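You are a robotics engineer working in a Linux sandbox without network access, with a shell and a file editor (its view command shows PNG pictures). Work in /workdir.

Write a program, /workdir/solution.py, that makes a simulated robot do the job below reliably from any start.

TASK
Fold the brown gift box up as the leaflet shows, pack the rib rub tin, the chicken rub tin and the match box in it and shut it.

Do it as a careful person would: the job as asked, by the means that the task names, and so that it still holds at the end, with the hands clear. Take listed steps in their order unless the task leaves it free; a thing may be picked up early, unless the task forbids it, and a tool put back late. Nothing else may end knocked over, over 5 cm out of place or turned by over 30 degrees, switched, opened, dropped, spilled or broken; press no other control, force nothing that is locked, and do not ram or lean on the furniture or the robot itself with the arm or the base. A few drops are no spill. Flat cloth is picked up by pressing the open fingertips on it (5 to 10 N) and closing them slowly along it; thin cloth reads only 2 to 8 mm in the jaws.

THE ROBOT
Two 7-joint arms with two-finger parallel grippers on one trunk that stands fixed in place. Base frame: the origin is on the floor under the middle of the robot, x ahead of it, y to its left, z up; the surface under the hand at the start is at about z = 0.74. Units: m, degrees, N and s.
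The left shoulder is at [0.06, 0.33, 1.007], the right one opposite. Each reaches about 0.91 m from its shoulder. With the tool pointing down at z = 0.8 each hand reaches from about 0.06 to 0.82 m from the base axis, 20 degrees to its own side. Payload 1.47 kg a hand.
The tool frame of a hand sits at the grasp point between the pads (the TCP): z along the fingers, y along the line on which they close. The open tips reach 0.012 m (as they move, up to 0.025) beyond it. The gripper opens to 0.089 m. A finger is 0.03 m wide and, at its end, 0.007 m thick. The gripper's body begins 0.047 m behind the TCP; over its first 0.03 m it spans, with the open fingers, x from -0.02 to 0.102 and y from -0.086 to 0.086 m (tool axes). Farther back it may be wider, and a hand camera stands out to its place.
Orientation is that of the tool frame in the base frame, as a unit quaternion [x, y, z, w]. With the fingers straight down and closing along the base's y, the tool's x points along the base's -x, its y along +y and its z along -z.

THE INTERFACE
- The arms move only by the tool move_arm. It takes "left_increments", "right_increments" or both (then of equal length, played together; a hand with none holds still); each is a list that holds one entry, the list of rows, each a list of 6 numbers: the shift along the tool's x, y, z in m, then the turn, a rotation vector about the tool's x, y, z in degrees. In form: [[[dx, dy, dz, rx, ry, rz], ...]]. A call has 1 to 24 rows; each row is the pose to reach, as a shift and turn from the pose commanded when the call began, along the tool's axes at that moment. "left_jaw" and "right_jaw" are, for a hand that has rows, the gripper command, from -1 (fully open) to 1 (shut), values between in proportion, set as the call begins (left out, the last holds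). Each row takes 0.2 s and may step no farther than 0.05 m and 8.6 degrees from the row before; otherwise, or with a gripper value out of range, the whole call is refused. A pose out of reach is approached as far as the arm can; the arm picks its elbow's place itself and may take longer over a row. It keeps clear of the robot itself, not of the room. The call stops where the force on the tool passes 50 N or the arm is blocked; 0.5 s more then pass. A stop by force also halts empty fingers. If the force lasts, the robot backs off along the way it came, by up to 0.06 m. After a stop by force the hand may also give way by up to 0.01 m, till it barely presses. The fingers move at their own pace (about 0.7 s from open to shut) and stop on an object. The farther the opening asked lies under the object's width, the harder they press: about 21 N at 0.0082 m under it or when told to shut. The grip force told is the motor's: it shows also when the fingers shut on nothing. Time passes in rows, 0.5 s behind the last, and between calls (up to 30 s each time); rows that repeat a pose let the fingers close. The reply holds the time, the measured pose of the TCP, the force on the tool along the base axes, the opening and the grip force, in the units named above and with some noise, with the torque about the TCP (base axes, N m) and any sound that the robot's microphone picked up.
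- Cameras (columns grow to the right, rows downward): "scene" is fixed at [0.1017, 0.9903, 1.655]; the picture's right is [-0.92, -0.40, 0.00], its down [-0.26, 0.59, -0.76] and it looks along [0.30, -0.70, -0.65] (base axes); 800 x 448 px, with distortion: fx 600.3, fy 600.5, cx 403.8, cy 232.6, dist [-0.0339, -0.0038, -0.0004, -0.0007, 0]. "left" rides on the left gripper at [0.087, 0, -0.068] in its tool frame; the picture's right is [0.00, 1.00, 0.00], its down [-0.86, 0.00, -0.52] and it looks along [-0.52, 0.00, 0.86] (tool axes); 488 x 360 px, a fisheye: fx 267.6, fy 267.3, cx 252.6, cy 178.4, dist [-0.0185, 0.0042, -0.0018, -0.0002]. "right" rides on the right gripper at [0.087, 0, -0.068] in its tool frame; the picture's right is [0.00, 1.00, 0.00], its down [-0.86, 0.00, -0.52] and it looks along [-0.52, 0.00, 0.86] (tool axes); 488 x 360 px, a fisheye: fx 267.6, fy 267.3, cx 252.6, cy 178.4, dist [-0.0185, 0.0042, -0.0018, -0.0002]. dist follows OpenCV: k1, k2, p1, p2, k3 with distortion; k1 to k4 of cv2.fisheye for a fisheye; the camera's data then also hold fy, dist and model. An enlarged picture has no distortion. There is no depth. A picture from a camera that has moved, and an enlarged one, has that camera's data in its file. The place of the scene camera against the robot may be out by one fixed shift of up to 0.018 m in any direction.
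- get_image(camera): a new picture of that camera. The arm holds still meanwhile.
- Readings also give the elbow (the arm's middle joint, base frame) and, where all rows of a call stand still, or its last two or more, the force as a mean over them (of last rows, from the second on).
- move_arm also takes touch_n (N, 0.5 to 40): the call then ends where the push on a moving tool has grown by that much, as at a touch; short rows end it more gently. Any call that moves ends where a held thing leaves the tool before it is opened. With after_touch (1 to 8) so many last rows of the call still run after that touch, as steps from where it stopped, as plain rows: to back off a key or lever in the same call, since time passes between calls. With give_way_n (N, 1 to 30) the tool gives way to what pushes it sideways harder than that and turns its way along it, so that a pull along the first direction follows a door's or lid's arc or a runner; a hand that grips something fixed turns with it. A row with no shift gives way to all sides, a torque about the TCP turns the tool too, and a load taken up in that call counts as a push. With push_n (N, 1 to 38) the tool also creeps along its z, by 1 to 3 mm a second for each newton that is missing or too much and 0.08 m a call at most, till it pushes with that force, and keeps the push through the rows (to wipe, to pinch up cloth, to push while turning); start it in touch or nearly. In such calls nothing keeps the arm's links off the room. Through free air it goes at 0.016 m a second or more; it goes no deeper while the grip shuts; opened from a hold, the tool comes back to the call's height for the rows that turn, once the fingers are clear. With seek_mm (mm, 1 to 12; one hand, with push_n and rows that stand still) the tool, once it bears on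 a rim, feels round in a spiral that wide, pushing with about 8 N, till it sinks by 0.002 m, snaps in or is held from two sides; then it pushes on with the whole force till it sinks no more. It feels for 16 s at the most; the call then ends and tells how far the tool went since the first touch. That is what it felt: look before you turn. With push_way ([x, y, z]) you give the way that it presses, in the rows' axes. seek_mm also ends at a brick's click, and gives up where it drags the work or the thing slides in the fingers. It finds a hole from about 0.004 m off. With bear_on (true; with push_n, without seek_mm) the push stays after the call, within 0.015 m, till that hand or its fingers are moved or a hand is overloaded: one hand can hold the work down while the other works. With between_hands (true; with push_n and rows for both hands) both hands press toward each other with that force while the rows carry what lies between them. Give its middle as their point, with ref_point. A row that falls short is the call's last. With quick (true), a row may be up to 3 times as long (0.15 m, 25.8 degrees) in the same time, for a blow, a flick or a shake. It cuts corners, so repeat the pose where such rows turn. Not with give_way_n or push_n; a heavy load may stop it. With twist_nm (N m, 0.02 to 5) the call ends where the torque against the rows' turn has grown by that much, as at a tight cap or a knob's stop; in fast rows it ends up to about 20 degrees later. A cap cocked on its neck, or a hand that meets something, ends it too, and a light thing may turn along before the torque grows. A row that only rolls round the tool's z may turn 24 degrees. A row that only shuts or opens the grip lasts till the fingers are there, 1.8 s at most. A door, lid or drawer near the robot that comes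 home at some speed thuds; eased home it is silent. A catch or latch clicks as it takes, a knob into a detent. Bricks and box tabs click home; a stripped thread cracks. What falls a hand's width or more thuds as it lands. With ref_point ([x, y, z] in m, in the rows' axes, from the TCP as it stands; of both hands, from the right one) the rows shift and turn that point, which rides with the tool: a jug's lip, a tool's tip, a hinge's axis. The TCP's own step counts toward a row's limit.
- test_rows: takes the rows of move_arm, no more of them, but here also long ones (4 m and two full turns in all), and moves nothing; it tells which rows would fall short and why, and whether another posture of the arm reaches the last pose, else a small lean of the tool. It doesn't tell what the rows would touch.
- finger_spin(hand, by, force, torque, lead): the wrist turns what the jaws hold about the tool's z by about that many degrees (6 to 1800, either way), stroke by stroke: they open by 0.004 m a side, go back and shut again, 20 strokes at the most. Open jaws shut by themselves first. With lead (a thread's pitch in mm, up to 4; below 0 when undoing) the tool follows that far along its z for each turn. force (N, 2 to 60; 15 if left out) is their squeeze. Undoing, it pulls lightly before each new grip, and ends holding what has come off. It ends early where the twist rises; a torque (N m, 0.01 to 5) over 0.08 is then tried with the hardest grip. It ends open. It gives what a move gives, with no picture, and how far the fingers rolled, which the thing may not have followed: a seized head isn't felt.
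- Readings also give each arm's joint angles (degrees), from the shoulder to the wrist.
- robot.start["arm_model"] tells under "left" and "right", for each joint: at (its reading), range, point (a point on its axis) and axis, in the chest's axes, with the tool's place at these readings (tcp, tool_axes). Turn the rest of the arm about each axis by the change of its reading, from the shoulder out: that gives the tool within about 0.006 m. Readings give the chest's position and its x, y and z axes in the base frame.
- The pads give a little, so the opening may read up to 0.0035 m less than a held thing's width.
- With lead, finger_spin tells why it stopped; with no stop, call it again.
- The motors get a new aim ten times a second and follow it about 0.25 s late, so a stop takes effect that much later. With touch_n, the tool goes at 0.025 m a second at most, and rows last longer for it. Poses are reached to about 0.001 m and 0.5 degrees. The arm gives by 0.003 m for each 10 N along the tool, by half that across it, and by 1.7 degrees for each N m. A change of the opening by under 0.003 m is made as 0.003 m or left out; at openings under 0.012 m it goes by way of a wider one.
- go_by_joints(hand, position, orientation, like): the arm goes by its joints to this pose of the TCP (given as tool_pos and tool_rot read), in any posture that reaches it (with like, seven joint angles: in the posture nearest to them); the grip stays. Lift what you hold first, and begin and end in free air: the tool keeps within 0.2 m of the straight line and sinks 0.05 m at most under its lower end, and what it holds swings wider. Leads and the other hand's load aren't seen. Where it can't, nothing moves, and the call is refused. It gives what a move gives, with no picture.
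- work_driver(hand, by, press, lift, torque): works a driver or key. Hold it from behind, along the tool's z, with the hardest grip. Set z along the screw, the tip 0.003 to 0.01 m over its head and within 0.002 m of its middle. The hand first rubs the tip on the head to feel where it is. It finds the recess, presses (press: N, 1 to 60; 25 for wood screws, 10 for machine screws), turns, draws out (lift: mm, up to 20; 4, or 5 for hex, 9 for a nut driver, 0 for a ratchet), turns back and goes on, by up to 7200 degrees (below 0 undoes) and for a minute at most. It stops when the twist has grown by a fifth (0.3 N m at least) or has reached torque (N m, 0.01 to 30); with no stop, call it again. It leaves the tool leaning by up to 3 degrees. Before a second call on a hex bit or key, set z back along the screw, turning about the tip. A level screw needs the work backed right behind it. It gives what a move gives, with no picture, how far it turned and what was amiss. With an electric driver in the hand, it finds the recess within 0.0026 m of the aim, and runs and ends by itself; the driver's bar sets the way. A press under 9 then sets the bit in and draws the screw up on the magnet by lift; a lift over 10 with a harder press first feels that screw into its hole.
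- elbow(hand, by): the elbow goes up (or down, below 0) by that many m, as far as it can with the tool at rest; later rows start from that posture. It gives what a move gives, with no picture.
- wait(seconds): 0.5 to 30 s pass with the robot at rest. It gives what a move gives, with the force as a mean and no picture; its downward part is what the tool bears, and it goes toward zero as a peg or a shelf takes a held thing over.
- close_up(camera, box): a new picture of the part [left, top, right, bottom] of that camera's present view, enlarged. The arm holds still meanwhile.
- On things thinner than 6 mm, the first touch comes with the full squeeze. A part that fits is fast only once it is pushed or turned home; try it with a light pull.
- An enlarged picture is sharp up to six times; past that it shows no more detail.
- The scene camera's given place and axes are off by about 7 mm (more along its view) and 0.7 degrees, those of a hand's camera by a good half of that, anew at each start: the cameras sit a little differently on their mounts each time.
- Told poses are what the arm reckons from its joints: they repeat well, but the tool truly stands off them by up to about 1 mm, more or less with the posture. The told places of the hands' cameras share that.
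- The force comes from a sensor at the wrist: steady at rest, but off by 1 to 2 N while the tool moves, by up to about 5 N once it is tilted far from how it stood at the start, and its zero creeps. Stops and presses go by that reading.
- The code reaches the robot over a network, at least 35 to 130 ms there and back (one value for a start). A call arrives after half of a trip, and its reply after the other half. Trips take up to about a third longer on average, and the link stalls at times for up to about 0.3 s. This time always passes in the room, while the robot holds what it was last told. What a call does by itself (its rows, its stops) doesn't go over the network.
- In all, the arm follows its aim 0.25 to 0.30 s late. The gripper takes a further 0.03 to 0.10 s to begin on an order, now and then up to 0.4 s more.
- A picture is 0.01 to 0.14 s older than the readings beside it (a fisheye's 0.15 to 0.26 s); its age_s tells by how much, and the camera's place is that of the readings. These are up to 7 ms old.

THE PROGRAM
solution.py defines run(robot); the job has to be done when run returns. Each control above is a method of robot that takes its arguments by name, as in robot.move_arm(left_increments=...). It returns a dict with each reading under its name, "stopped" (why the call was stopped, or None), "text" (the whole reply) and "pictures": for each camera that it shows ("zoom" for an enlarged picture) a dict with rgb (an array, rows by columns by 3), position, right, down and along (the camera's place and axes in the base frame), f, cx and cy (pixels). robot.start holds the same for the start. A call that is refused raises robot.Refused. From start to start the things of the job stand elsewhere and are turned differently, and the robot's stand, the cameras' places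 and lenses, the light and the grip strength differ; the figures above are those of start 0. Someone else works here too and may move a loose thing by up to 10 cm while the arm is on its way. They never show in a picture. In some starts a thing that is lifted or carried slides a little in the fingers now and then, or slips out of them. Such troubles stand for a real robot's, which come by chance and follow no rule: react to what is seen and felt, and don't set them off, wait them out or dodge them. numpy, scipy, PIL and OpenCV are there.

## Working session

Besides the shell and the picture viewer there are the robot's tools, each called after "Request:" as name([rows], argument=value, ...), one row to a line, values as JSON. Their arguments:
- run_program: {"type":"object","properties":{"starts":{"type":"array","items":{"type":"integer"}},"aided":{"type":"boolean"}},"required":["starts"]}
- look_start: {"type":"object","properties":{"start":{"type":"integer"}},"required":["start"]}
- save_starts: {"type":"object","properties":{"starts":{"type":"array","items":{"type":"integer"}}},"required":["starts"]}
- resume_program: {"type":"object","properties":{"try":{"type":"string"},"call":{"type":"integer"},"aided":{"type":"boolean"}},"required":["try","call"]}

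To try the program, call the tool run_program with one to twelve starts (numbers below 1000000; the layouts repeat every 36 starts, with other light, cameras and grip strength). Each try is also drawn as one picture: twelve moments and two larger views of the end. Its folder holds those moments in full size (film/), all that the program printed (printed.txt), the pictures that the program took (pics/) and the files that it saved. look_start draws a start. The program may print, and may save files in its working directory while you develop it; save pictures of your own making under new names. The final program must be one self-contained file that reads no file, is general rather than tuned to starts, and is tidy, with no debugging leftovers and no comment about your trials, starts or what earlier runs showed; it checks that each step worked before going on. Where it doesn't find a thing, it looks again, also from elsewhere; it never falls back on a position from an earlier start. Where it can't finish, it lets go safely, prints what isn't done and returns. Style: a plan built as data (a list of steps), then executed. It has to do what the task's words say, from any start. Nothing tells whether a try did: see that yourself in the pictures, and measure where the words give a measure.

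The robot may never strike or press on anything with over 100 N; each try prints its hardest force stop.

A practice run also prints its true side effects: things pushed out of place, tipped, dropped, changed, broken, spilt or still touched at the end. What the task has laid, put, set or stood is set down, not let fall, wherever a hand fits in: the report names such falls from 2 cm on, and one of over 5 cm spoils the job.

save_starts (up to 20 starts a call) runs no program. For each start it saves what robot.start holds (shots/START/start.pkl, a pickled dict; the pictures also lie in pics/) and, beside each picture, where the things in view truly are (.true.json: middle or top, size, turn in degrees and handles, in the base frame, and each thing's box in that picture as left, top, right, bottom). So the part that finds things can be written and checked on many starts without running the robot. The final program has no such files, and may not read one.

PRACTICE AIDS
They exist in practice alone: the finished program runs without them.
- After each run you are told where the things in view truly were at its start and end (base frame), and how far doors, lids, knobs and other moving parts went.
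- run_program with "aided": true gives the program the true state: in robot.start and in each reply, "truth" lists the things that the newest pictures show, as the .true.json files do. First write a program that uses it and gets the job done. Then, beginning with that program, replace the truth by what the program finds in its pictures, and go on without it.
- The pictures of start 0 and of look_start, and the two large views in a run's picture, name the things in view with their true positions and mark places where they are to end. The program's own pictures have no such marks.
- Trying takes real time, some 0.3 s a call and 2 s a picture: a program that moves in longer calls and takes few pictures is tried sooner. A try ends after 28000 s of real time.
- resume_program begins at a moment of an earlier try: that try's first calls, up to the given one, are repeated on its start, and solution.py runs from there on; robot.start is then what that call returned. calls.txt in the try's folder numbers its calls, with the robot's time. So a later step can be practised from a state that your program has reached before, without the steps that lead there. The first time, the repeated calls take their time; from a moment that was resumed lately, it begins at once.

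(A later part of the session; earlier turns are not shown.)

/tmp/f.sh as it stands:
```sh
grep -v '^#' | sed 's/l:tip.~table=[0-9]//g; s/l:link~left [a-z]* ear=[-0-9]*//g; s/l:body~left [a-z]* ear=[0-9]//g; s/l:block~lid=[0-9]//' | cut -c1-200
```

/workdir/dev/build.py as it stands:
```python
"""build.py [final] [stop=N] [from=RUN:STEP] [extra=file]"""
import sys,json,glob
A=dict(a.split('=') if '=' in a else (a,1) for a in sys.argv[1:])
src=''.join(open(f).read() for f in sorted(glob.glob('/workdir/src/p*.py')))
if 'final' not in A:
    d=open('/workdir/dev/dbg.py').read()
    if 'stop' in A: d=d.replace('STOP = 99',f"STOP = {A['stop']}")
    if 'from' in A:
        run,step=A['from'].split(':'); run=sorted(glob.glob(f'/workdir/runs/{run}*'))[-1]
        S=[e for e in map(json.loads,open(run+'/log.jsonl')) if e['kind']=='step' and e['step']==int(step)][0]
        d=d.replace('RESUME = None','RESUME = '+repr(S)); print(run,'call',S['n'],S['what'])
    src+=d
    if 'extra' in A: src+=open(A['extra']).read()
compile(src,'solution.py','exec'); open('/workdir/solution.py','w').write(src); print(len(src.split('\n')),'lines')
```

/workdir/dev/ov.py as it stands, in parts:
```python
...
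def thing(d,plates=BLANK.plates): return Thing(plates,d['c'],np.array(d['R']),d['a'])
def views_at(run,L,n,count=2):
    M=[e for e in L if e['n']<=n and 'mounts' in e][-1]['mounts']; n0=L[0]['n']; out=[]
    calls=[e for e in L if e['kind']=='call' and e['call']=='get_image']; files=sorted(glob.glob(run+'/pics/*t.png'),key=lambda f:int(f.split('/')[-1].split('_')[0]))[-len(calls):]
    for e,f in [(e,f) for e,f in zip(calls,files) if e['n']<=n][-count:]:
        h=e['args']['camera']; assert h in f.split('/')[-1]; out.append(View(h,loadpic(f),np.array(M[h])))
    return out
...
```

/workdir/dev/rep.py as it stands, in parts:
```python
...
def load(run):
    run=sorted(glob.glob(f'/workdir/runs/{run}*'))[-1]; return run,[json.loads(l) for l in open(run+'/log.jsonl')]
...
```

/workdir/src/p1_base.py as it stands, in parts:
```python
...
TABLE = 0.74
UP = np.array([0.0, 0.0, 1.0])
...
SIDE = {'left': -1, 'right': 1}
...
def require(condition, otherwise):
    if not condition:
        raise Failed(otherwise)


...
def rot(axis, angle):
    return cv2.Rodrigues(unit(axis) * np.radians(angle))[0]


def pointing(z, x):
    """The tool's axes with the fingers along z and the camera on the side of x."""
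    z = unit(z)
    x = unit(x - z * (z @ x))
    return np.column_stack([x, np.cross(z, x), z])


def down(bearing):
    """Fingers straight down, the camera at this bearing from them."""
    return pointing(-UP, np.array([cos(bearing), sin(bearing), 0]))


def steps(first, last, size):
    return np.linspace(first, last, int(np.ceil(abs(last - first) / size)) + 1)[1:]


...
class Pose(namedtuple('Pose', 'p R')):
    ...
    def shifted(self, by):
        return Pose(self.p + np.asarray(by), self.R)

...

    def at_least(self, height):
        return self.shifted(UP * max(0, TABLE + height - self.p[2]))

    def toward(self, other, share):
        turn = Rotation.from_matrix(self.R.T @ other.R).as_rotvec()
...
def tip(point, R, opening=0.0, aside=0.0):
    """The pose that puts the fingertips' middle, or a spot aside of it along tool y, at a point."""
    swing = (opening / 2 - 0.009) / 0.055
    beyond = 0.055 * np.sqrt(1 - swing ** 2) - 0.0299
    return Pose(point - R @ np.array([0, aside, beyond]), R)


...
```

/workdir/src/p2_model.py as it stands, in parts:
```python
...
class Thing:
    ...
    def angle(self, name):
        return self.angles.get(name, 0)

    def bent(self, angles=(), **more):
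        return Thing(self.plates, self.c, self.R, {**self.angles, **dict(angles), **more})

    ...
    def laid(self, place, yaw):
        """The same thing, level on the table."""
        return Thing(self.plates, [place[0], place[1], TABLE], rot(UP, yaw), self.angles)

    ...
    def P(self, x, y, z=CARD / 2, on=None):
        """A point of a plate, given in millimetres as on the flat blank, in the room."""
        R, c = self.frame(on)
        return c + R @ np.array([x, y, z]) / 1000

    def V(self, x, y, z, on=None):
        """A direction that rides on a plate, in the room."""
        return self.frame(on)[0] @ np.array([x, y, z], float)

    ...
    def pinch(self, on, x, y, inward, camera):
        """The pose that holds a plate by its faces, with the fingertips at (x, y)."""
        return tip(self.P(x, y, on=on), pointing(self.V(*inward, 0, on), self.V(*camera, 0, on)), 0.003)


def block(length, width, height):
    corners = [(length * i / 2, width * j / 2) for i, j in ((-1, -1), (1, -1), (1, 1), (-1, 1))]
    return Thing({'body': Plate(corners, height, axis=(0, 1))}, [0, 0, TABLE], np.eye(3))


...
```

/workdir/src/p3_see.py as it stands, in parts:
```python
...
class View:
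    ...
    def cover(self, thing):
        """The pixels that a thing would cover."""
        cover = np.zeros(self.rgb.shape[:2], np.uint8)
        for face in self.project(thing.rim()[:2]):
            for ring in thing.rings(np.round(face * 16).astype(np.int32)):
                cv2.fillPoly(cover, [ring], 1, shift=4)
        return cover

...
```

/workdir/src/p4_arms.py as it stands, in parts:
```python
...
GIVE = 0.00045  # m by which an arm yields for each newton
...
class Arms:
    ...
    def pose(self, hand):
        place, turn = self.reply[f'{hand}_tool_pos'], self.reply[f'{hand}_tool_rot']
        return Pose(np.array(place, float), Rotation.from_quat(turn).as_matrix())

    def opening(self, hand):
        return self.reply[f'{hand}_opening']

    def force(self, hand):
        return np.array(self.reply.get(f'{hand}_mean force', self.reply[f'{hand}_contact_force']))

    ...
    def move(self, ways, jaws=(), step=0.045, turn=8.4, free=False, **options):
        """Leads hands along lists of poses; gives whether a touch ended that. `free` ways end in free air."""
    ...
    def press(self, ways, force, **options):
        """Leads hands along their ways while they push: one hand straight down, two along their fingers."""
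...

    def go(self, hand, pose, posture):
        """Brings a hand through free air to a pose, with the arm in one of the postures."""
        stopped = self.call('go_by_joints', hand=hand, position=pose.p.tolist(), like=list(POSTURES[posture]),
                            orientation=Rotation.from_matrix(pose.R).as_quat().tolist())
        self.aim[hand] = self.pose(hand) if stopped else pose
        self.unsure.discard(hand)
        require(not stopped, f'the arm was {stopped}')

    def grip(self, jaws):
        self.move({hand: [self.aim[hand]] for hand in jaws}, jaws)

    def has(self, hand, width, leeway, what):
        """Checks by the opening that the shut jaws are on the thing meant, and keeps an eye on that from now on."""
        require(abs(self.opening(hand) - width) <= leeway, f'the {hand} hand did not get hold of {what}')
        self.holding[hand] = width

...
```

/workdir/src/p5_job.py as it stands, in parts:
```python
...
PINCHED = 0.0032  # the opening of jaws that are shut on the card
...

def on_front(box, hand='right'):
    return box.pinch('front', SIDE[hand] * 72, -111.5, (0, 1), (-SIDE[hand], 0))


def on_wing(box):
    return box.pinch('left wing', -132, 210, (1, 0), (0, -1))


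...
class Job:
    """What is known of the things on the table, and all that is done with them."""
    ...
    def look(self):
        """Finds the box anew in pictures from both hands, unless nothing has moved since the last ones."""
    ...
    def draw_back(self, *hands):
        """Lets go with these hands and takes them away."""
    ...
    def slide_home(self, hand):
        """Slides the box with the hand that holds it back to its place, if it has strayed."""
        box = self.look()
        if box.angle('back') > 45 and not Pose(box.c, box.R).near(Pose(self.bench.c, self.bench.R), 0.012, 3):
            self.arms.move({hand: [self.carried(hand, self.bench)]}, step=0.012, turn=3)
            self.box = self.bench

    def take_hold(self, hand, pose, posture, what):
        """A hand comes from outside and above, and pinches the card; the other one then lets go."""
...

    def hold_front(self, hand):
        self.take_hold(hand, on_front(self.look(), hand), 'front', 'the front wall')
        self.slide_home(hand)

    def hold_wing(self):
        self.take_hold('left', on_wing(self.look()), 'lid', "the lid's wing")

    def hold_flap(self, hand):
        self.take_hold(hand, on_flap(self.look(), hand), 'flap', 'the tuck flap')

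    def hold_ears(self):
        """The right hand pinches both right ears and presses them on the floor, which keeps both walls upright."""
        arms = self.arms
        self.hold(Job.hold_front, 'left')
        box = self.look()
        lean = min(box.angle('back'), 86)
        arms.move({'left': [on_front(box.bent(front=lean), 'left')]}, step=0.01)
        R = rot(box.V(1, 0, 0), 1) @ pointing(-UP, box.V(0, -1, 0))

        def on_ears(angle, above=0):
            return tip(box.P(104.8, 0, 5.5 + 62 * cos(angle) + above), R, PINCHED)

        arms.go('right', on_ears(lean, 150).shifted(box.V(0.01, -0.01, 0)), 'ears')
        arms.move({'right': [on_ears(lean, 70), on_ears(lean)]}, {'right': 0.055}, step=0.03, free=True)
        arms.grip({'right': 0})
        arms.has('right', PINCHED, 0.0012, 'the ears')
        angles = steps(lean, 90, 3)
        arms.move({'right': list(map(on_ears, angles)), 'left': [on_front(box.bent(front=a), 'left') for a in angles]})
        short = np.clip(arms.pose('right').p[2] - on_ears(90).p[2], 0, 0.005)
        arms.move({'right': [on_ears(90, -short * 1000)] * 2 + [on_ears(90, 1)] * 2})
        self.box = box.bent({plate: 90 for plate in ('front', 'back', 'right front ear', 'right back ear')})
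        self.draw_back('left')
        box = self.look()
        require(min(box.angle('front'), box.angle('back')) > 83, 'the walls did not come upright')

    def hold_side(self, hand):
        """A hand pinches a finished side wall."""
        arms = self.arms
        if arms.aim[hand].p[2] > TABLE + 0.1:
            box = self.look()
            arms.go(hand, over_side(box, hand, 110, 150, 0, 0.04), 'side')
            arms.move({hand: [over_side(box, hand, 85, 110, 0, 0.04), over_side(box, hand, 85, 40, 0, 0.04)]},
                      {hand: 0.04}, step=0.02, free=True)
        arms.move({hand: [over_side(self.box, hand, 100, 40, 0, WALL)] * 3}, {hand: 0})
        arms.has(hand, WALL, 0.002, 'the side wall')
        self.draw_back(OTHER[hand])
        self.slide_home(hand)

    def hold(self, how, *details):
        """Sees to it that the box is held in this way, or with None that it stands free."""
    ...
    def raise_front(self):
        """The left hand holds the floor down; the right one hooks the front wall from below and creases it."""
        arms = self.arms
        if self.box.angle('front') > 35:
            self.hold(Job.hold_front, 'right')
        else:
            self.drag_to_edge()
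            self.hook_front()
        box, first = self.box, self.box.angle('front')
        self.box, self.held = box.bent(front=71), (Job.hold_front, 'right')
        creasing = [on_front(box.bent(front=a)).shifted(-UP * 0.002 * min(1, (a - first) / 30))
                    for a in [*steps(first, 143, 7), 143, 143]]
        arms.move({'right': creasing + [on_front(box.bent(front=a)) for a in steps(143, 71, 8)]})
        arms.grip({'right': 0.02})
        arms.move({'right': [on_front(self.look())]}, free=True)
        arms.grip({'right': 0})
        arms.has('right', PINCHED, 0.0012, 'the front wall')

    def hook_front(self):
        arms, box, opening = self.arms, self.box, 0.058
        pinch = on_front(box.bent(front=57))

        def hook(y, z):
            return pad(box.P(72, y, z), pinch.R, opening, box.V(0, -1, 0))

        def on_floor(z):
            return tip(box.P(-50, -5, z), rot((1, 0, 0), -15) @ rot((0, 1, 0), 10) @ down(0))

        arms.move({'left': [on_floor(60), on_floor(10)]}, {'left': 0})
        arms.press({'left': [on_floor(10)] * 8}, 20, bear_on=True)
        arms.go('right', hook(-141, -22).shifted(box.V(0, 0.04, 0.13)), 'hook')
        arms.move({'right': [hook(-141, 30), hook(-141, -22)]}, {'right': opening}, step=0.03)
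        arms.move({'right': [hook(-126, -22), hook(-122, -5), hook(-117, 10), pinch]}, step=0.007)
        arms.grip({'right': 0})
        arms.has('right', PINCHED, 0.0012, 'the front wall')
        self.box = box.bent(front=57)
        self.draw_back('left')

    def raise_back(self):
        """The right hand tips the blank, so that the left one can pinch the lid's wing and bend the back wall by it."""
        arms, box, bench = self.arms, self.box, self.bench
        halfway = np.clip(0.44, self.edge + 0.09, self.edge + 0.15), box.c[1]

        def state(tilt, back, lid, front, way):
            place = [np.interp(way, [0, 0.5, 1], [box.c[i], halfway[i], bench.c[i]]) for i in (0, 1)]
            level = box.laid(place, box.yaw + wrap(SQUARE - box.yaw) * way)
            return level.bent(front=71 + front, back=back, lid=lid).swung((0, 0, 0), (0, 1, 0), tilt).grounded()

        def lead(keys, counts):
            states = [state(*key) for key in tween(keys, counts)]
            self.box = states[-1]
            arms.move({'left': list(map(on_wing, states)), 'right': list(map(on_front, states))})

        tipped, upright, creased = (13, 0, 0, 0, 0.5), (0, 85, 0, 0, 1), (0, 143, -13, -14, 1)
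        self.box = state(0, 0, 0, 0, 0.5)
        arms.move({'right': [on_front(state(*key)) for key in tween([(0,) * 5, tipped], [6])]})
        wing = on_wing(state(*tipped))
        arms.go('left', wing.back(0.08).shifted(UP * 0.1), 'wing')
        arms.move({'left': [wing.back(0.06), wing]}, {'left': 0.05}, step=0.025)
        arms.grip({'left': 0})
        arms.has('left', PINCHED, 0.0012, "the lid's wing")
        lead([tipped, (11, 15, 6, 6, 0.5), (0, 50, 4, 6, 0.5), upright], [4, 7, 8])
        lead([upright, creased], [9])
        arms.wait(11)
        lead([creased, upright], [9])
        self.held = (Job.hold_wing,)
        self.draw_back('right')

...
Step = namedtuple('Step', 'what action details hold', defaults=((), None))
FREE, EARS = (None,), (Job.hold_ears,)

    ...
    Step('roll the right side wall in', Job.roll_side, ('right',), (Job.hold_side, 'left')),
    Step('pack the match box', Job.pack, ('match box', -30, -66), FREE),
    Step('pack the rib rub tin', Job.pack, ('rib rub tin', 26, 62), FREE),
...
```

```bash
cd /workdir && python3 dev/ov.py 035 172 192 right_back_ear=0 && cat > /tmp/lb.py <<'E'
import sys; sys.argv=['x']
exec(open('/workdir/dev/ov.py').read())
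run,L=load('035')
for n in (152,172,192):
    e=[e for e in L if e['n']==n and e['kind']=='look'][0]; B=thing(e['box']); V=views_at(run,L,n); edge=0.325
    table = block(470, 1100, 1).laid((edge + 0.245, 0), 0)
    for v in V:
        freed = v.cover(B.bent({'right back ear':0})) & v.cover(table) & ~cv2.dilate(v.cover(B), np.ones((3, 3)))
        print(n,v.hand,freed.sum(),(v.masks['card']&freed).sum(),(v.masks['table']&freed).sum())
E
python3 /tmp/lb.py
```

```text
152 left 0 0 0
152 right 219 177 2
172 left 0 0 0
172 right 133 111 0
192 left 0 0 0
192 right 0 0 0
```

View /tmp/a.png

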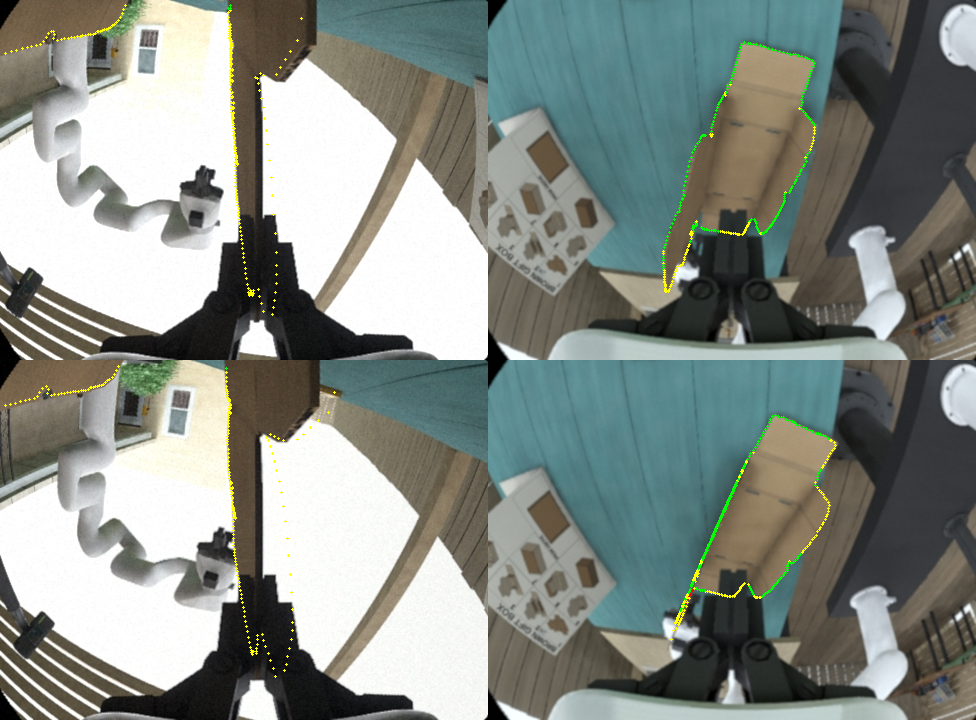

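```bash
cd /workdir && python3 - <<'E'
import re
p='src/p5_job.py'; s=open(p).read()
def rep(a,b):
    global s
    assert s.count(a)==1,(s.count(a),a); s=s.replace(a,b)
rep('''    def hold_wing(self):
        self.take_hold('left', on_wing(self.look()), 'lid', "the lid's wing")

''','')
a=s.index('    def hold_ears(self):'); b=s.index('    def hold_side(self, hand):')
s=s[:a]+'''    def hold_ears(self):
        """The left hand pinches both left ears and presses them on the floor, which keeps both walls upright."""
        arms = self.arms
        self.hold(Job.hold_front)
        box = self.look().bent({'left front ear': 90, 'left back ear': 90})
        R = rot(box.V(1, 0, 0), 1) @ pointing(-UP, box.V(0, -1, 0))

        def on_ear(wall, along):
            return tip(box.bent(back=wall).P(-104.8 - along, 70.6, on='left back ear'), R, PINCHED)

        def front(wall):
            return on_front(box.bent(front=wall))

        # The back wall is set upright by its ear alone first, so that the two ears come close enough together.
        lean = min(box.angle('back'), 86)
        first = on_ear(lean, 52)
        arms.go('left', first.shifted(box.V(-0.01, -0.02, 0.15)), 'ears')
        arms.move({'left': [first.shifted(UP * 0.07), first]}, {'left': 0.055}, step=0.03, free=True)
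        arms.grip({'left': 0})
        arms.has('left', PINCHED, 0.0012, 'the back ear')
        arms.move({'left': [on_ear(a, 52) for a in [*steps(lean, 90, 4), 90, 90]]})
        arms.move({'left': [on_ear(90, 52)] * 3 + [on_ear(80, 66.5)], 'right': [front(80)]}, {'left': 0.04}, step=0.008)
        arms.grip({'left': 0})
        arms.has('left', PINCHED, 0.0012, 'the ears')
        arms.move({'left': [on_ear(a, 66.5) for a in (83, 86, 88, 90)], 'right': [front(a) for a in (83, 86, 88, 90)]})
        last = on_ear(90, 66.5)
        short = np.clip(arms.pose('left').p[2] - last.p[2], 0, 0.005)
        arms.move({'left': [last.shifted(-UP * short)] * 2 + [last.shifted(UP * 0.001)] * 2})
        self.box = box.bent(front=90, back=90)
        self.draw_back('right')
        box = self.look()
        require(min(box.angle('front'), box.angle('back')) > 83, 'the walls did not come upright')

'''+s[b:]
rep('''def on_front(box, hand='right'):
    return box.pinch('front', SIDE[hand] * 72, -111.5, (0, 1), (-SIDE[hand], 0))''','''def on_front(box):
    return box.pinch('front', 72, -111.5, (0, 1), (-1, 0))''')
rep('''    def hold_front(self, hand):
        self.take_hold(hand, on_front(self.look(), hand), 'front', 'the front wall')
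        self.slide_home(hand)''','''    def hold_front(self):
        self.take_hold('right', on_front(self.look()), 'front', 'the front wall')
        self.slide_home('right')''')
rep("self.hold(Job.hold_front, 'right')\n        else","self.hold(Job.hold_front)\n        else")
rep("box.bent(front=71), (Job.hold_front, 'right')","box.bent(front=71), (Job.hold_front,)")
rep('''            return tip(box.P(-50, -5, z), rot((1, 0, 0), -15) @ rot((0, 1, 0), 10) @ down(0))

        arms.move({'left': [on_floor(60), on_floor(10)]}, {'left': 0})
        arms.press({'left': [on_floor(10)] * 8}, 20, bear_on=True)''','''            return tip(box.P(-50, -5, z), rot(box.V(1, 0, 0), -10) @ pointing(-UP, box.V(0, 1, 0)), 0.08)

        arms.move({'left': [on_floor(60), on_floor(10)]}, {'left': 0.08})
        arms.bear_down('left', 20)''')
rep('''        arms.has('right', PINCHED, 0.0012, 'the front wall')
        self.box = box.bent(front=57)
        self.draw_back('left')''','''        self.box = box.bent(front=57)
        self.draw_back('left')
        if arms.opening('right') < 0.001:
            self.box = box
        arms.has('right', PINCHED, 0.0012, 'the front wall')''')
rep('''        self.held = (Job.hold_wing,)
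        self.draw_back('right')''','''        self.box = self.box.bent(back=76)
        self.draw_back('left')''')
a=s.index("FREE, EARS ="); b=s.index("    Step('pack the match box'")
s=s[:a]+'''FREE, FRONT, EARS = (None,), (Job.hold_front,), (Job.hold_ears,)

PLAN = [
    Step('find the box and the things to pack', Job.survey),
    Step('make room for the folding', Job.make_room),
    Step('raise the front wall', Job.raise_front),
    Step('raise the back wall', Job.raise_back, hold=FRONT),
    Step('fold the left back ear in', Job.fold_ear, ('left', 'back'), FRONT),
    Step('fold the left front ear in', Job.fold_ear, ('left', 'front'), FRONT),
    Step('fold the right front ear in', Job.fold_ear, ('right', 'front'), EARS),
    Step('fold the right back ear in', Job.fold_ear, ('right', 'back'), EARS),
    Step('roll the right side wall in', Job.roll_side, ('right',), EARS),
    Step('roll the left side wall in', Job.roll_side, ('left',), (Job.hold_side, 'right')),
'''+s[b:]
open(p,'w').write(s)
p='src/p4_arms.py'; s=open(p).read()
rep('''    def go(self, hand, pose, posture):''','''    def bear_down(self, hand, force):
        """Presses a hand down and keeps that up, without dragging sideways at what lies under it."""
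        self.press({hand: [self.aim[hand]] * 8}, force)
        eased = self.aim[hand].shifted(self.force(hand) * (1, 1, 0) * GIVE)
        self.press({hand: [eased] * 4}, force, bear_on=True)

    def go(self, hand, pose, posture):''')
open(p,'w').write(s)
p='src/p1_base.py'; s=open(p).read()
rep('''    def at_least(self, height):
        return self.shifted(UP * max(0, TABLE + height - self.p[2]))

''','')
open(p,'w').write(s)
E
cat dev/f.sh; python3 dev/dry2.py 0.325 2 10 -q | sh dev/f.sh | cut -c1-200
```

```text
cut -c1-200 | sed -E 's/[lr]:tip.~table=-?[0-9]+//g; s/[lr]:link~(left|right) (front|back) ear=-?[0-9]//g; s/[lr]:block~lid=7//; s/[lr]:link~(left|right) (outer|top|inner)=4//g' | grep -E '!J|=|Error|line'
   34 hook_front:293 r[34, 16, 28, 143, -85, 36, 48]  r:link~table=3  
   37 hook_front:294 r[31, 8, 28, 144, -74, 33, 34]  r:link~table=3  
   63 raise_back:326 l[-33, 37, 23, 129, 72, 81, -21] r[28, 4, 12, 148, -87, 21, 32] l:cam~table=6
   83 fold_ear:346 back ear l[0, 36, -16, 93, 67, 95, 166] !J7:9 
   84 fold_ear:347 l[4, 49, -12, 95, 73, 83, 156] !J7:12 
   90 fold_ear:349 l[2, 27, -18, 107, 64, 92, 161] !J7:14 
   96 fold_ear:346 front ear l[-20, -24, 5, 159, 66, 70, -65] !J4:11 
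   98 fold_ear:347 l[-12, 10, 13, 155, 93, 53, -95] !J4:10 
  180 draw_back:115 l[-27, -3, 37, 130, 2, 52, -171] !J7:4 
  186 stand_by:62 watch l[2, -12, -1, 108, 15, 84, 90] r:cam~right wing=-1 r:cam~lid=-0   
  189 roll_side:367 side l[-12, 2, -10, 134, 50, 73, -49] r:cam~right wing=-1 r:cam~lid=-0   
```

```bash
cd /workdir && python3 dev/build.py
```

```text
1339 lines
```

Request:
run_program(starts=[12], aided=true)

```text
start 12: the program ran to its end; ended at 520 s after 303 calls; force stops 0; side effects: none; picture: runs/036_start12/film.png
truly, at the start (base frame, m): brown gift box middle [0.487, -0.042, 0.741], turned -94.0 degrees; rib rub tin middle [0.479, -0.463, 0.748], turned 100.0 degrees; brown gift box inside top [0.491, -0.043, 0.743], turned -94.0 degrees; chicken rub tin middle [0.592, -0.363, 0.748], turned 80.0 degrees; match box middle [0.486, 0.392, 0.748], turned 79.0 degrees; brown gift box left outer wall middle [0.498, 0.102, 0.741], turned to 0.0 degrees (shut 90.0, open 0.0); brown gift box left front ear middle [0.396, 0.1, 0.741], turned to -0.0 degrees (shut 90.0, open 0.0); brown gift box left wall top middle [0.501, 0.142, 0.741], turned to 0.0 degrees (shut 90.0, open 0.0); brown gift box left inner wall middle [0.504, 0.181, 0.741], turned to 0.0 degrees (shut 90.0, open 0.0); brown gift box left back ear middle [0.599, 0.084, 0.741], turned to 0.0 degrees (shut 90.0, open 0.0); brown gift box front wall middle [0.384, -0.034, 0.741], turned to 0.0 degrees (shut 90.0, open 0.0); brown gift box back wall middle [0.59, -0.05, 0.741], turned to -0.0 degrees (shut 90.0, open 0.0); brown gift box right inner wall middle [0.47, -0.266, 0.741], turned to 0.0 degrees (shut 90.0, open 0.0); brown gift box right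 front ear middle [0.375, -0.169, 0.741], turned to -0.0 degrees (shut 90.0, open 0.0); brown gift box left lid wing middle [0.701, 0.066, 0.741], turned to 0.0 degrees (shut 90.0, open 0.0); brown gift box right wall top middle [0.473, -0.227, 0.741], turned to 0.0 degrees (shut 90.0, open 0.0)
truly, at the end (base frame, m): brown gift box right wall top middle [0.52, -0.117, 0.815], turned to 87.0 degrees (shut 90.0, open 0.0); brown gift box left wall top middle [0.519, 0.094, 0.815], turned to 86.9 degrees (shut 90.0, open 0.0); brown gift box right lid wing middle [0.521, -0.109, 0.785], turned to 89.2 degrees (shut 90.0, open 0.0); brown gift box right outer wall middle [0.52, -0.12, 0.778], turned to 89.6 degrees (shut 90.0, open 0.0); brown gift box left lid wing middle [0.52, 0.086, 0.785], turned to 89.3 degrees (shut 90.0, open 0.0); brown gift box left outer wall middle [0.519, 0.097, 0.778], turned to 89.6 degrees (shut 90.0, open 0.0); brown gift box left inner wall middle [0.519, 0.09, 0.779], turned to 92.5 degrees (shut 90.0, open 0.0); brown gift box lid middle [0.52, -0.011, 0.812], turned to 91.4 degrees (shut 90.0, open 0.0); brown gift box front wall middle [0.453, -0.011, 0.778], turned to 89.4 degrees (shut 90.0, open 0.0); brown gift box back wall middle [0.586, -0.011, 0.778], turned to 90.6 degrees (shut 90.0, open 0.0)
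truly, parts that move: brown gift box left outer wall turns from 90 (shut) to 0 (open) degrees: 0 at the start, -0.2 to 90.3 on the way, 89.6 at the end; brown gift box left front ear turns from 90 (shut) to 0 (open) degrees: -0 at the start, -1 to 172 on the way, 89.6 at the end; brown gift box left wall top turns from 90 (shut) to 0 (open) degrees: 0 at the start, 0 to 99.8 on the way, 86.9 at the end; brown gift box left inner wall turns from 90 (shut) to 0 (open) degrees: 0 at the start, 0 to 109 on the way, 92.5 at the end; brown gift box left back ear turns from 90 (shut) to 0 (open) degrees: 0 at the start, -5.4 to 165.9 on the way, 89.6 at the end; brown gift box front wall turns from 90 (shut) to 0 (open) degrees: 0 at the start, 0 to 91 on the way, 89.4 at the end; brown gift box back wall turns from 90 (shut) to 0 (open) degrees: -0 at the start, -0 to 91.1 on the way, 90.6 at the end; brown gift box right inner wall turns from 90 (shut) to 0 (open) degrees: 0 at the start, 0 to 108.5 on the way, 92.4 at the end
Could not make room for the folding: a finger came down on the match box.
end 519.1
```

```bash
cd /workdir && python3 dev/rep.py 036 | cut -c1-220
```

```text
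/workdir/runs/036_start12
## 0 find the box and the things to pack t=0 n=0
  #18 rrt [144, 0] at [480, -463] err [1, 0] 0
  #18 crt [139, 0] at [592, -363] err [0, 0] 0
  #18 mb [126, 0] at [485, 390] err [-1, -2] 0
## 1 make room for the folding t=18 n=18
  #21 mb [40, 0] at [485, 391] err [-1, -1] 0
  #23 28s take:1095 l e=[1, 0, 4] 0.3 F=[0, 0, 2] o=72.0 row 1 (left hand): the force on the tool changed by as much | 
  #30 mb [39, 0] at [548, 368] err [-1, -2] 0
  #33 mb [43, 0] at [548, 369] err [-1, -1] 0
  #38 mb [28, 0] at [548, 368] err [0, -2] 0
  #40 56s set_down:1104 l e=[0, -1, 5] 0.1 F=[0, 0, 0] o=45.2 q=[-39, 16, 27, 137, -21, 30, -90] row 4 (left hand): the force on the tool changed by as much | 
  #46 crt [35, 0] at [593, -362] err [1, 1] -0
  #51 crt [29, 0] at [594, -364] err [1, 0] 0
  #53 74s set_down:1104 r e=[0, 0, 5] 0.2 F=[0, 0, 1] o=54.0 q=[-25, 35, 24, 106, -24, 44, -66] row 4 (right hand): the force on the tool changed by as muc | 
## 2 raise the front wall t=77 n=56
  #61 look 465/0 at [487, -43] -94 err [0, -1] 0.1  | 
  #70 look 401/0 at [434, 65] -87 err [1, -1] -0.1  | 
  #79 look 383/0 at [428, 77] -90 err [0, -1] 0.1  | 
  #87 126s draw_back:757 l e=[-1, -106, -55] 0.2 F=[0, 0, -1] o=78.4 q=[10, 9, 15, 129, 2, 52, 23] row 3 (left hand): the held thing left the tool; the comman | fw=54
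  #94 look 325/0 at [432, 74] -90 err [0, -1] 0.2  | fw=69
## 3 raise the back wall t=141 n=96
## 4 fold the left back ear in t=175 n=107
  #110 look 266/1 at [498, 0] -89 err [1, -2] 0.6  | bw=76
  #118 look 307/0 at [497, 2] -90 err [0, 0] 0.9  | lbe=85 bw=63
## 5 fold the left front ear in t=190 n=118
  #126 look 305/0 at [498, 1] -90 err [1, 0] 0.2  | lfe=89
## 6 fold the right front ear in t=207 n=126
  #136 228s draw_back:757 r e=[-1, 2, 5] 1.0 F=[0, 0, 0] o=30.8 q=[14, -16, 3, 135, 0, 60, -74]  | lbe=90 fw=88 bw=86
  #140 look 259/0 at [499, 2] -89 err [0, 0] -0.1  | 
  #148 look 303/2 at [499, 2] -89 err [0, 0] 1.4  | rfe=88
## 7 fold the right back ear in t=250 n=148
  #156 look 324/0 at [500, 2] -89 err [1, 0] -1.8  | rbe=84
## 8 roll the right side wall in t=264 n=156
  #167 286s roll_side:1027 r e=[1, 2, -5] 0.5 F=[-4, -2, 15] o=70.5  heard: click, click | riw=92 row=90 rwt=87 rbe=90
## 9 roll the left side wall in t=287 n=168
  #171 291s draw_back:757 l e=[0, 0, 0] 0.3 F=[0, 0, -1] o=30.8 q=[-31, -3, 41, 129, 2, 52, -171]  | 
  #175 look 240/0 at [499, 1] -89 err [1, -2] 0.5  | lbe=85
  #186 320s roll_side:1027 l e=[1, -1, -5] 0.4 F=[-5, 1, 16] o=70.5  heard: click, click | liw=92 low=90 lwt=87 lbe=90
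## 10 pack the match box t=322 n=187
  #194 look 447/1 at [498, 3] -89 err [-1, 0] -0.1  | bw=89
  #197 mb [41, 0] at [484, 427] err [-1, -2] -0
  #202 mb [28, 0] at [483, 427] err [-1, -2] -0
  #204 350s set_down:1104 l e=[0, 0, 5] 0.1 F=[0, 0, 0] o=45.2 q=[42, 26, -7, 119, 2, 33, -145] row 5 (left hand): the force on the tool changed by as much | 
## 11 pack the rib rub tin t=363 n=210
  #213 look 421/1 at [498, 2] -89 err [-1, -1] 0.1  | 
  #216 rrt [36, 0] at [480, -461] err [1, 2] -0
  #221 rrt [26, 0] at [481, -463] err [1, 0] 0
  #223 384s set_down:1104 r e=[0, 1, 5] 0.2 F=[0, 0, 2] o=54.0 q=[42, 26, -6, 118, 2, 33, -145] row 5 (right hand): the force on the tool changed by as muc | 
## 12 pack the chicken rub tin t=398 n=229
  #232 look 445/0 at [498, 2] -89 err [-1, -1] 0.1  | 
  #235 crt [36, 0] at [612, -382] err [0, 2] -0
  #240 crt [29, 0] at [613, -384] err [1, 0] -0
  #242 418s set_down:1104 r e=[0, 0, 7] 0.2 F=[0, 0, 0] o=54.0 q=[-2, 39, 45, 111, -42, 45, -114] row 5 (right hand): the force on the tool changed by as muc | 
## 13 crease the tuck flap t=428 n=246
  #249 look 461/0 at [499, 3] -89 err [0, 0] 0.1  | 
## 14 fold the lid's right wing t=441 n=254
  #257 look 393/0 at [516, 1] -89 err [-2, -2] 4.8  | l=5 tf=51
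## 15 fold the lid's left wing t=453 n=262
  #265 look 162/0 at [519, -1] -89 err [2, -4] 0.1 fr-3 | rlw=90
  #274 look 307/0 at [515, 2] -89 err [0, -1] 0.4 fl-4 | 
## 16 tuck the flap in t=478 n=279
  #286 look 509/0 at [515, 3] -90 err [-1, 0] 0.1 fl-3 | llw=93 l=2
  #291 502s tuck:1212 l e=[2, -1, 10] 0.8 F=[-3, 3, 16] o=88.0 q=[35, 21, 0, 110, 0, 48, 126]  | l=59 tf=104 fw=91
  #292 504s tuck:1214 l e=[8, -2, 15] 2.5 F=[5, 2, 18] o=88.4 q=[37, 19, 0, 114, -1, 45, 128]  | tf=101
  #293 505s tuck:1216 l e=[-1, 0, 0] 0.3 F=[-1, 0, 0] o=85.2 r e=[-8, 87, -37] 0.2 F=[0, 0, 0] o=0.0 q=[-1, 64, 20, 54, 34, 88, -11] row 3 (left hand): the held thing left the tool; the comman | tf=77 l=52
## 17 press the lid shut t=509 n=295
  #296 510s press_lid:1227 l e=[2, -1, 6] 1.4 F=[2, 0, 4] o=26.0 q=[38, 14, 1, 112, -2, 53, 131]  | tf=127 l=55
  #297 513s press_lid:1228 l e=[0, 1, 0] 0.3 F=[0, 0, -1] o=0.0 row 11 (left hand): the held thing left the tool; the comma | l=92 tf=88 llw=89
  #303 look 610/0 at [519, -11] -90 err [0, 0] -0.2 li-5 | 
## 18 end t=519 n=303
```

View /workdir/runs/036_start12/film.png

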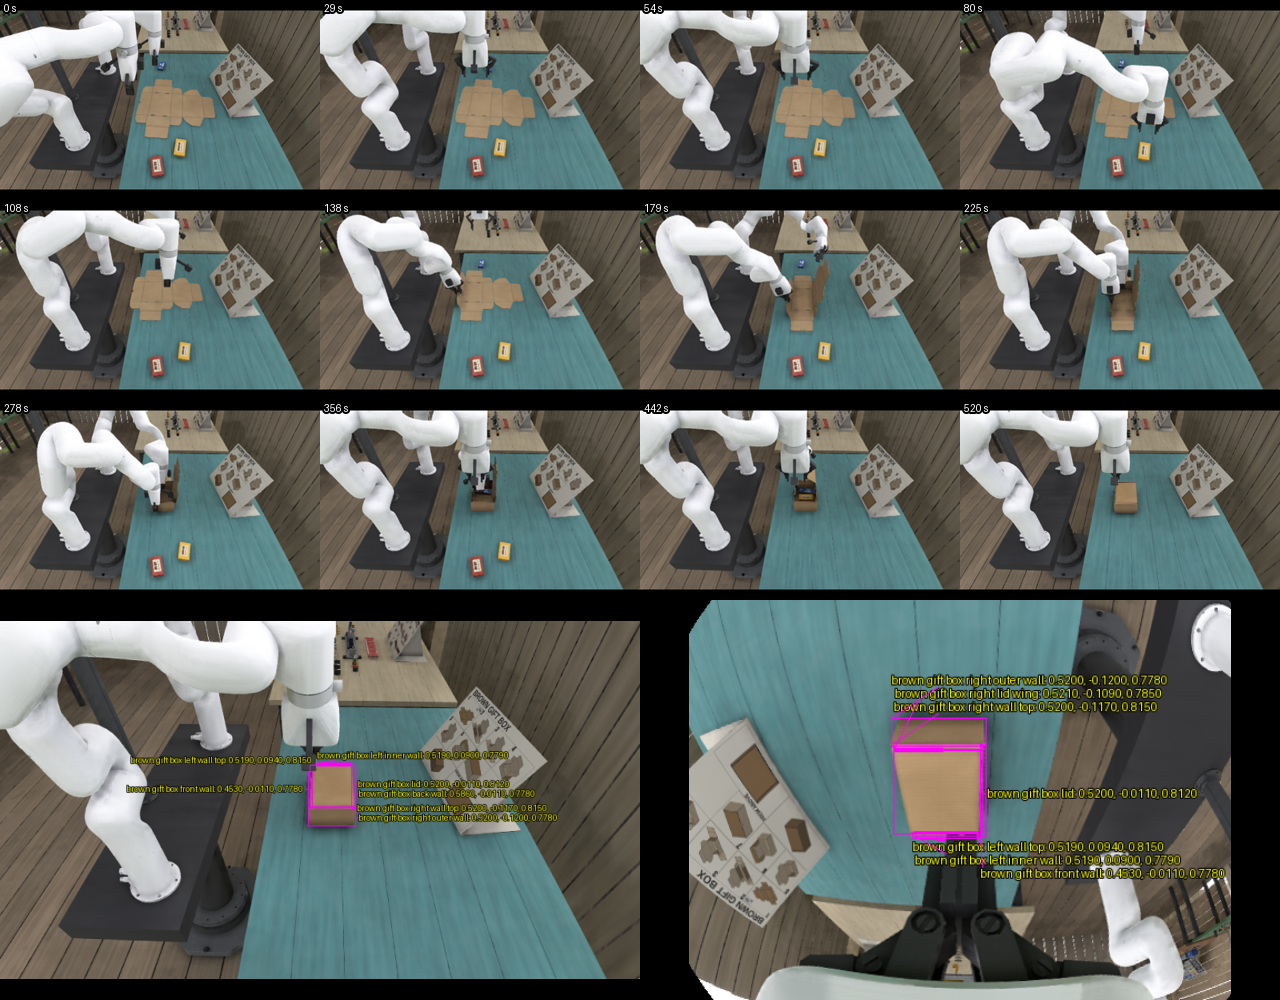

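```bash
cd /workdir && python3 dev/rep.py 036 10 18 -v | cut -c1-200 | grep -v -E "stand_by|reach_for"; python3 dev/rep.py 036 1 2 -v | head -14| cut -c1-200
```

```text
/workdir/runs/036_start12
## 10 pack the match box t=322 n=187
  #188 323s draw_back:755 l e=[0, 0, 0] 0.0 F=[0, 0, -1] o=88.8 r e=[1, 1, 0] 0.2 F=[0, 0, 1] o=37.6  | [499, 3, 741] -89.0 lfe=90 rfe=90 rwt=87 lwt=87 liw=92 low=90 riw=92 row=90 lbe=90 rbe=90 fw=89
  #189 324s draw_back:757 l e=[0, 0, 0] 0.2 F=[0, 0, 0] o=88.8 r e=[0, 0, 1] 0.4 F=[0, 0, 0] o=37.6  | [499, 3, 741] -89.0 
  #194 look 447/1 at [498, 3] -89 err [-1, 0] -0.1  | 
  #197 mb [41, 0] at [484, 427] err [-1, -2] -0
  #198 338s take:1094 l e=[0, 1, 0] 0.3 F=[0, 0, -1] o=72.0  | [499, 3, 741] -89.0 
  #199 340s take:1095 l e=[0, 0, 0] 0.2 F=[0, 0, -1] o=72.0  | [499, 3, 741] -89.0 
  #200 342s take:1096 l e=[0, 0, 0] 0.2 F=[0, 0, -1] o=45.2  | [499, 3, 741] -89.0 
  #202 mb [28, 0] at [483, 427] err [-1, -2] -0
  #203 348s pack:1157 l e=[1, -1, 1] 0.2 F=[0, -1, 0] o=45.2  | [499, 3, 741] -89.0 
  #204 350s set_down:1104 l e=[0, 0, 5] 0.1 F=[0, 0, 0] o=45.2 q=[42, 26, -7, 119, 2, 33, -145] row 5 (left hand): the force on the tool changed by as much | [499, 3, 741] -89.0 
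  #205 351s set_down:1106 l e=[0, 0, 0] 0.0 F=[0, 0, -1] o=51.2  | [499, 3, 741] -89.0 
  #206 352s set_down:1107 l e=[0, 0, 0] 0.1 F=[0, 0, 0] o=51.2  | [499, 3, 741] -89.0 
  #207 353s pack:1163 l e=[1, 0, 0] 0.2 F=[0, 0, 0] o=0.0  | [499, 3, 741] -89.0 
  #208 356s pack:1164 l e=[0, 0, 0] 0.2 F=[0, 0, -1] o=0.0  | [499, 3, 741] -89.0 
  #209 358s pack:1165 l e=[0, 0, -1] 0.3 F=[0, 0, -1] o=0.0  | [499, 3, 741] -89.0 
## 11 pack the rib rub tin t=363 n=210
  #213 look 421/1 at [498, 2] -89 err [-1, -1] 0.1  | 
  #216 rrt [36, 0] at [480, -461] err [1, 2] -0
  #217 372s take:1094 r e=[-1, 0, 0] 0.3 F=[0, 0, 1] o=79.6  | [499, 3, 741] -89.0 
  #218 374s take:1095 r e=[0, 0, 0] 0.3 F=[0, 0, 1] o=79.6  | [499, 3, 741] -89.0 
  #219 376s take:1096 r e=[-1, 0, 0] 0.2 F=[0, 0, 0] o=54.0  | [499, 3, 741] -89.0 
  #221 rrt [26, 0] at [481, -463] err [1, 0] 0
  #222 382s pack:1157 r e=[0, 0, 0] 0.3 F=[0, 0, 0] o=54.0  | [499, 3, 741] -89.0 
  #223 384s set_down:1104 r e=[0, 1, 5] 0.2 F=[0, 0, 2] o=54.0 q=[42, 26, -6, 118, 2, 33, -145] row 5 (right hand): the force on the tool changed by as muc | [499, 3, 741] -89.0 
  #224 385s set_down:1106 r e=[0, 0, 0] 0.0 F=[0, 0, 1] o=60.1  | [499, 3, 741] -89.0 
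  #225 386s set_down:1107 r e=[0, -1, 0] 0.4 F=[0, 0, 1] o=60.1  | [499, 3, 741] -89.0 
  #226 388s pack:1163 r e=[0, 0, 0] 0.5 F=[0, 0, 1] o=0.0  | [499, 3, 741] -89.0 
  #227 390s pack:1164 r e=[0, -1, 0] 0.5 F=[0, 0, 0] o=0.0  | [499, 3, 741] -89.0 
  #228 392s pack:1165 r e=[0, 0, 0] 0.3 F=[-1, -1, 0] o=0.0  | [499, 3, 741] -89.0 
## 12 pack the chicken rub tin t=398 n=229
  #232 look 445/0 at [498, 2] -89 err [-1, -1] 0.1  | 
  #235 crt [36, 0] at [612, -382] err [0, 2] -0
  #236 406s take:1094 r e=[0, 0, 0] 0.1 F=[0, 0, 0] o=79.6  | [499, 3, 741] -89.0 
  #237 408s take:1095 r e=[0, 0, 0] 0.0 F=[0, 0, 0] o=79.6  | [499, 3, 741] -89.0 
  #238 410s take:1096 r e=[0, 0, 0] 0.1 F=[0, 0, 0] o=54.0  | [499, 3, 741] -89.0 
  #240 crt [29, 0] at [613, -384] err [1, 0] -0
  #241 417s pack:1157 r e=[0, 0, 0] 0.2 F=[0, 0, 0] o=54.0  | [499, 3, 741] -89.0 
  #242 418s set_down:1104 r e=[0, 0, 7] 0.2 F=[0, 0, 0] o=54.0 q=[-2, 39, 45, 111, -42, 45, -114] row 5 (right hand): the force on the tool changed by as muc | [499, 3, 741] -89.0 
  #243 420s set_down:1106 r e=[0, 0, 0] 0.0 F=[0, 0, 1] o=60.1  | [499, 3, 741] -89.0 
  #244 420s set_down:1107 r e=[0, 1, 0] 0.2 F=[0, 0, 0] o=60.1  | [499, 3, 741] -89.0 
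  #245 422s pack:1165 r e=[0, 0, 0] 0.2 F=[0, 0, 0] o=60.1  | [499, 3, 741] -89.0 
## 13 crease the tuck flap t=428 n=246
  #249 look 461/0 at [499, 3] -89 err [0, 0] 0.1  | 
  #250 431s take_hold:776 l e=[0, 0, 0] 0.1 F=[-1, -1, 0] o=0.0  | [499, 3, 741] -89.0 
  #251 433s take_hold:777 l e=[0, 0, 0] 0.1 F=[-1, -1, 0] o=45.6  | [499, 3, 741] -89.0 
  #252 434s take_hold:778 l e=[0, 0, 0] 0.1 F=[-2, -1, -1] o=2.9  | [499, 3, 741] -89.0 
  #253 438s crease_flap:1173 l e=[0, 0, 0] 0.2 F=[-1, -2, 0] o=3.2  | [542, 3, 744] -90.0 tf=105 l=13
  #254 441s crease_flap:1174 l e=[0, 0, -1] 0.3 F=[-1, -1, -1] o=2.9  | [518, 3, 742] -89.0 tf=51 l=5
## 14 fold the lid's right wing t=441 n=254
  #257 look 393/0 at [516, 1] -89 err [-2, -2] 4.8  | 
  #258 444s fold_wing:1186 r e=[0, 0, 0] 0.2 F=[0, 0, -1] o=60.1  | [517, 3, 742] -89.0 
  #259 446s fold_wing:1187 r e=[0, -1, -1] 0.2 F=[0, 0, -1] o=85.2  | [517, 3, 742] -89.0 
  #260 448s fold_wing:1188 r e=[0, -1, 0] 0.3 F=[0, -3, -1] o=85.5  | [509, 5, 742] -89.0 rlw=122 tf=54 l=1
  #261 450s fold_wing:1189 r e=[-1, 0, 0] 0.3 F=[-1, -1, -1] o=7.2  | [518, 3, 742] -89.0 rlw=172 l=4 tf=51
  #262 453s fold_wing:1191 r e=[0, 0, 0] 0.2 F=[0, 0, -1] o=84.8  | [517, 3, 742] -89.0 rlw=90
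## 15 fold the lid's left wing t=453 n=262
  #265 look 162/0 at [519, -1] -89 err [2, -4] 0.1 fr-3 | 
  #266 456s take_hold:776 r e=[-1, 0, 0] 0.3 F=[1, 0, 0] o=84.8  | [516, 3, 742] -89.0 
  #267 458s take_hold:777 r e=[0, 0, 0] 0.2 F=[1, 0, 0] o=44.9  | [516, 3, 742] -89.0 
  #268 459s take_hold:778 r e=[0, 0, 0] 0.2 F=[0, 0, 0] o=3.2  | [516, 3, 742] -89.0 
  #269 460s draw_back:755 l e=[0, 0, 0] 0.2 F=[-2, -1, 0] o=30.8  | [516, 3, 742] -89.0 
  #270 462s draw_back:757 l e=[0, 0, -1] 0.1 F=[-1, -1, 0] o=30.8  | [515, 3, 742] -89.0 
  #274 look 307/0 at [515, 2] -89 err [0, -1] 0.4 fl-4 | 
  #275 468s fold_wing:1186 l e=[0, 0, -1] 0.3 F=[-2, -1, -1] o=30.8  | [515, 3, 742] -89.0 
  #276 470s fold_wing:1187 l e=[0, -1, 0] 0.2 F=[-2, -2, -1] o=84.8  | [515, 3, 742] -89.0 
  #277 473s fold_wing:1188 l e=[0, 1, 0] 0.3 F=[-2, 1, -1] o=85.5  | [508, 1, 742] -89.0 llw=126 l=1 tf=55
  #278 475s fold_wing:1189 l e=[0, 0, 0] 0.5 F=[-1, 1, 0] o=7.5  | [517, 3, 742] -90.0 llw=172 l=4 tf=52
  #279 478s fold_wing:1191 l e=[0, 0, 1] 0.1 F=[-1, -1, 0] o=84.8  | [516, 3, 742] -90.0 llw=93
## 16 tuck the flap in t=478 n=279
  #280 480s draw_back:755 r e=[0, 0, 0] 0.1 F=[0, 0, 0] o=30.8  | [516, 3, 741] -90.0 
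  #281 482s draw_back:757 l e=[0, 1, 0] 0.1 F=[-1, -1, 0] o=84.8 r e=[-1, 1, 1] 0.1 F=[0, 0, -1] o=30.8  | [516, 3, 741] -90.0 
  #286 look 509/0 at [515, 3] -90 err [-1, 0] 0.1 fl-3 | 
  #287 492s tuck:1207 r e=[0, 0, 0] 0.3 F=[0, 0, 0] o=30.8  | [516, 3, 741] -90.0 
  #288 494s tuck:1208 r e=[0, 0, 0] 0.2 F=[0, 0, 0] o=0.0  | [516, 3, 741] -90.0 
  #289 496s tuck:1209 l e=[1, 0, -1] 0.3 F=[0, 0, -1] o=84.8  | [516, 3, 741] -90.0 
  #290 497s tuck:1210 l e=[0, 0, -1] 0.3 F=[0, 0, -1] o=84.8  | [516, 3, 741] -90.0 
  #291 502s tuck:1212 l e=[2, -1, 10] 0.8 F=[-3, 3, 16] o=88.0 q=[35, 21, 0, 110, 0, 48, 126]  | [519, 2, 741] -90.0 l=59 tf=104
  #292 504s tuck:1214 l e=[8, -2, 15] 2.5 F=[5, 2, 18] o=88.4 q=[37, 19, 0, 114, -1, 45, 128]  | [513, 1, 741] -90.0 tf=101
  #293 505s tuck:1216 l e=[-1, 0, 0] 0.3 F=[-1, 0, 0] o=85.2 r e=[-8, 87, -37] 0.2 F=[0, 0, 0] o=0.0 q=[-1, 64, 20, 54, 34, 88, -11] row 3 (left hand): the held thing left the tool; the comman | [515,
  #294 506s tuck:1216 l e=[0, 0, 0] 0.3 F=[-1, 1, 0] o=85.2 r e=[-1, 0, -1] 0.1 F=[0, 0, 0] o=0.0  | [516, 1, 741] -91.0 
## 17 press the lid shut t=509 n=295
  #296 510s press_lid:1227 l e=[2, -1, 6] 1.4 F=[2, 0, 4] o=26.0 q=[38, 14, 1, 112, -2, 53, 131]  | [501, -9, 741] -89.0 tf=127 l=55
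  #297 513s press_lid:1228 l e=[0, 1, 0] 0.3 F=[0, 0, -1] o=0.0 row 11 (left hand): the held thing left the tool; the comma | [519, -11, 741] -90.0 l=92 tf=88 llw=89
  #298 514s press_lid:1228 l e=[0, 1, 0] 0.3 F=[0, 0, -1] o=0.0  | [519, -11, 741] -90.0 
  #299 516s draw_back:757 l e=[0, 0, -1] 0.2 F=[0, 0, -1] o=0.0  | [519, -11, 741] -90.0 
  #303 look 610/0 at [519, -11] -90 err [0, 0] -0.2 li-5 | 
## 18 end t=519 n=303
/workdir/runs/036_start12
## 1 make room for the folding t=18 n=18
  #19 24s reach_for:1080 l e=[0, 0, 0] 0.3 F=[0, 0, -1] o=88.8  | [487, -42, 741] -94.0 
  #21 mb [40, 0] at [485, 391] err [-1, -1] 0
  #22 26s take:1094 l e=[0, 0, 0] 0.3 F=[0, 0, -1] o=72.0  | [487, -42, 741] -94.0 
  #23 28s take:1095 l e=[1, 0, 4] 0.3 F=[0, 0, 2] o=72.0 row 1 (left hand): the force on the tool changed by as much | [487, -42, 741] -94.0 
  #24 30s draw_back:755 l e=[-1, 0, 0] 0.0 F=[0, 0, -1] o=88.8  | [487, -42, 741] -94.0 
  #25 31s draw_back:757 l e=[-1, 0, -1] 0.1 F=[0, -1, -1] o=88.8  | [487, -42, 741] -94.0 
  #26 36s stand_by:704 l e=[0, -1, 0] 0.2 F=[0, -1, 0] o=88.8  | [487, -42, 741] -94.0 
  #27 37s stand_by:704 r e=[0, 0, 1] 0.2 F=[0, 0, 0] o=88.8  | [487, -42, 741] -94.0 
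  #28 42s reach_for:1080 l e=[0, 1, 0] 0.2 F=[1, 0, 0] o=88.8  | [487, -42, 741] -94.0 
  #30 mb [39, 0] at [548, 368] err [-1, -2] 0
  #31 45s reach_for:1080 l e=[1, 1, 0] 0.2 F=[0, 0, 0] o=88.8  | [487, -42, 741] -94.0 
  #33 mb [43, 0] at [548, 369] err [-1, -1] 0
```

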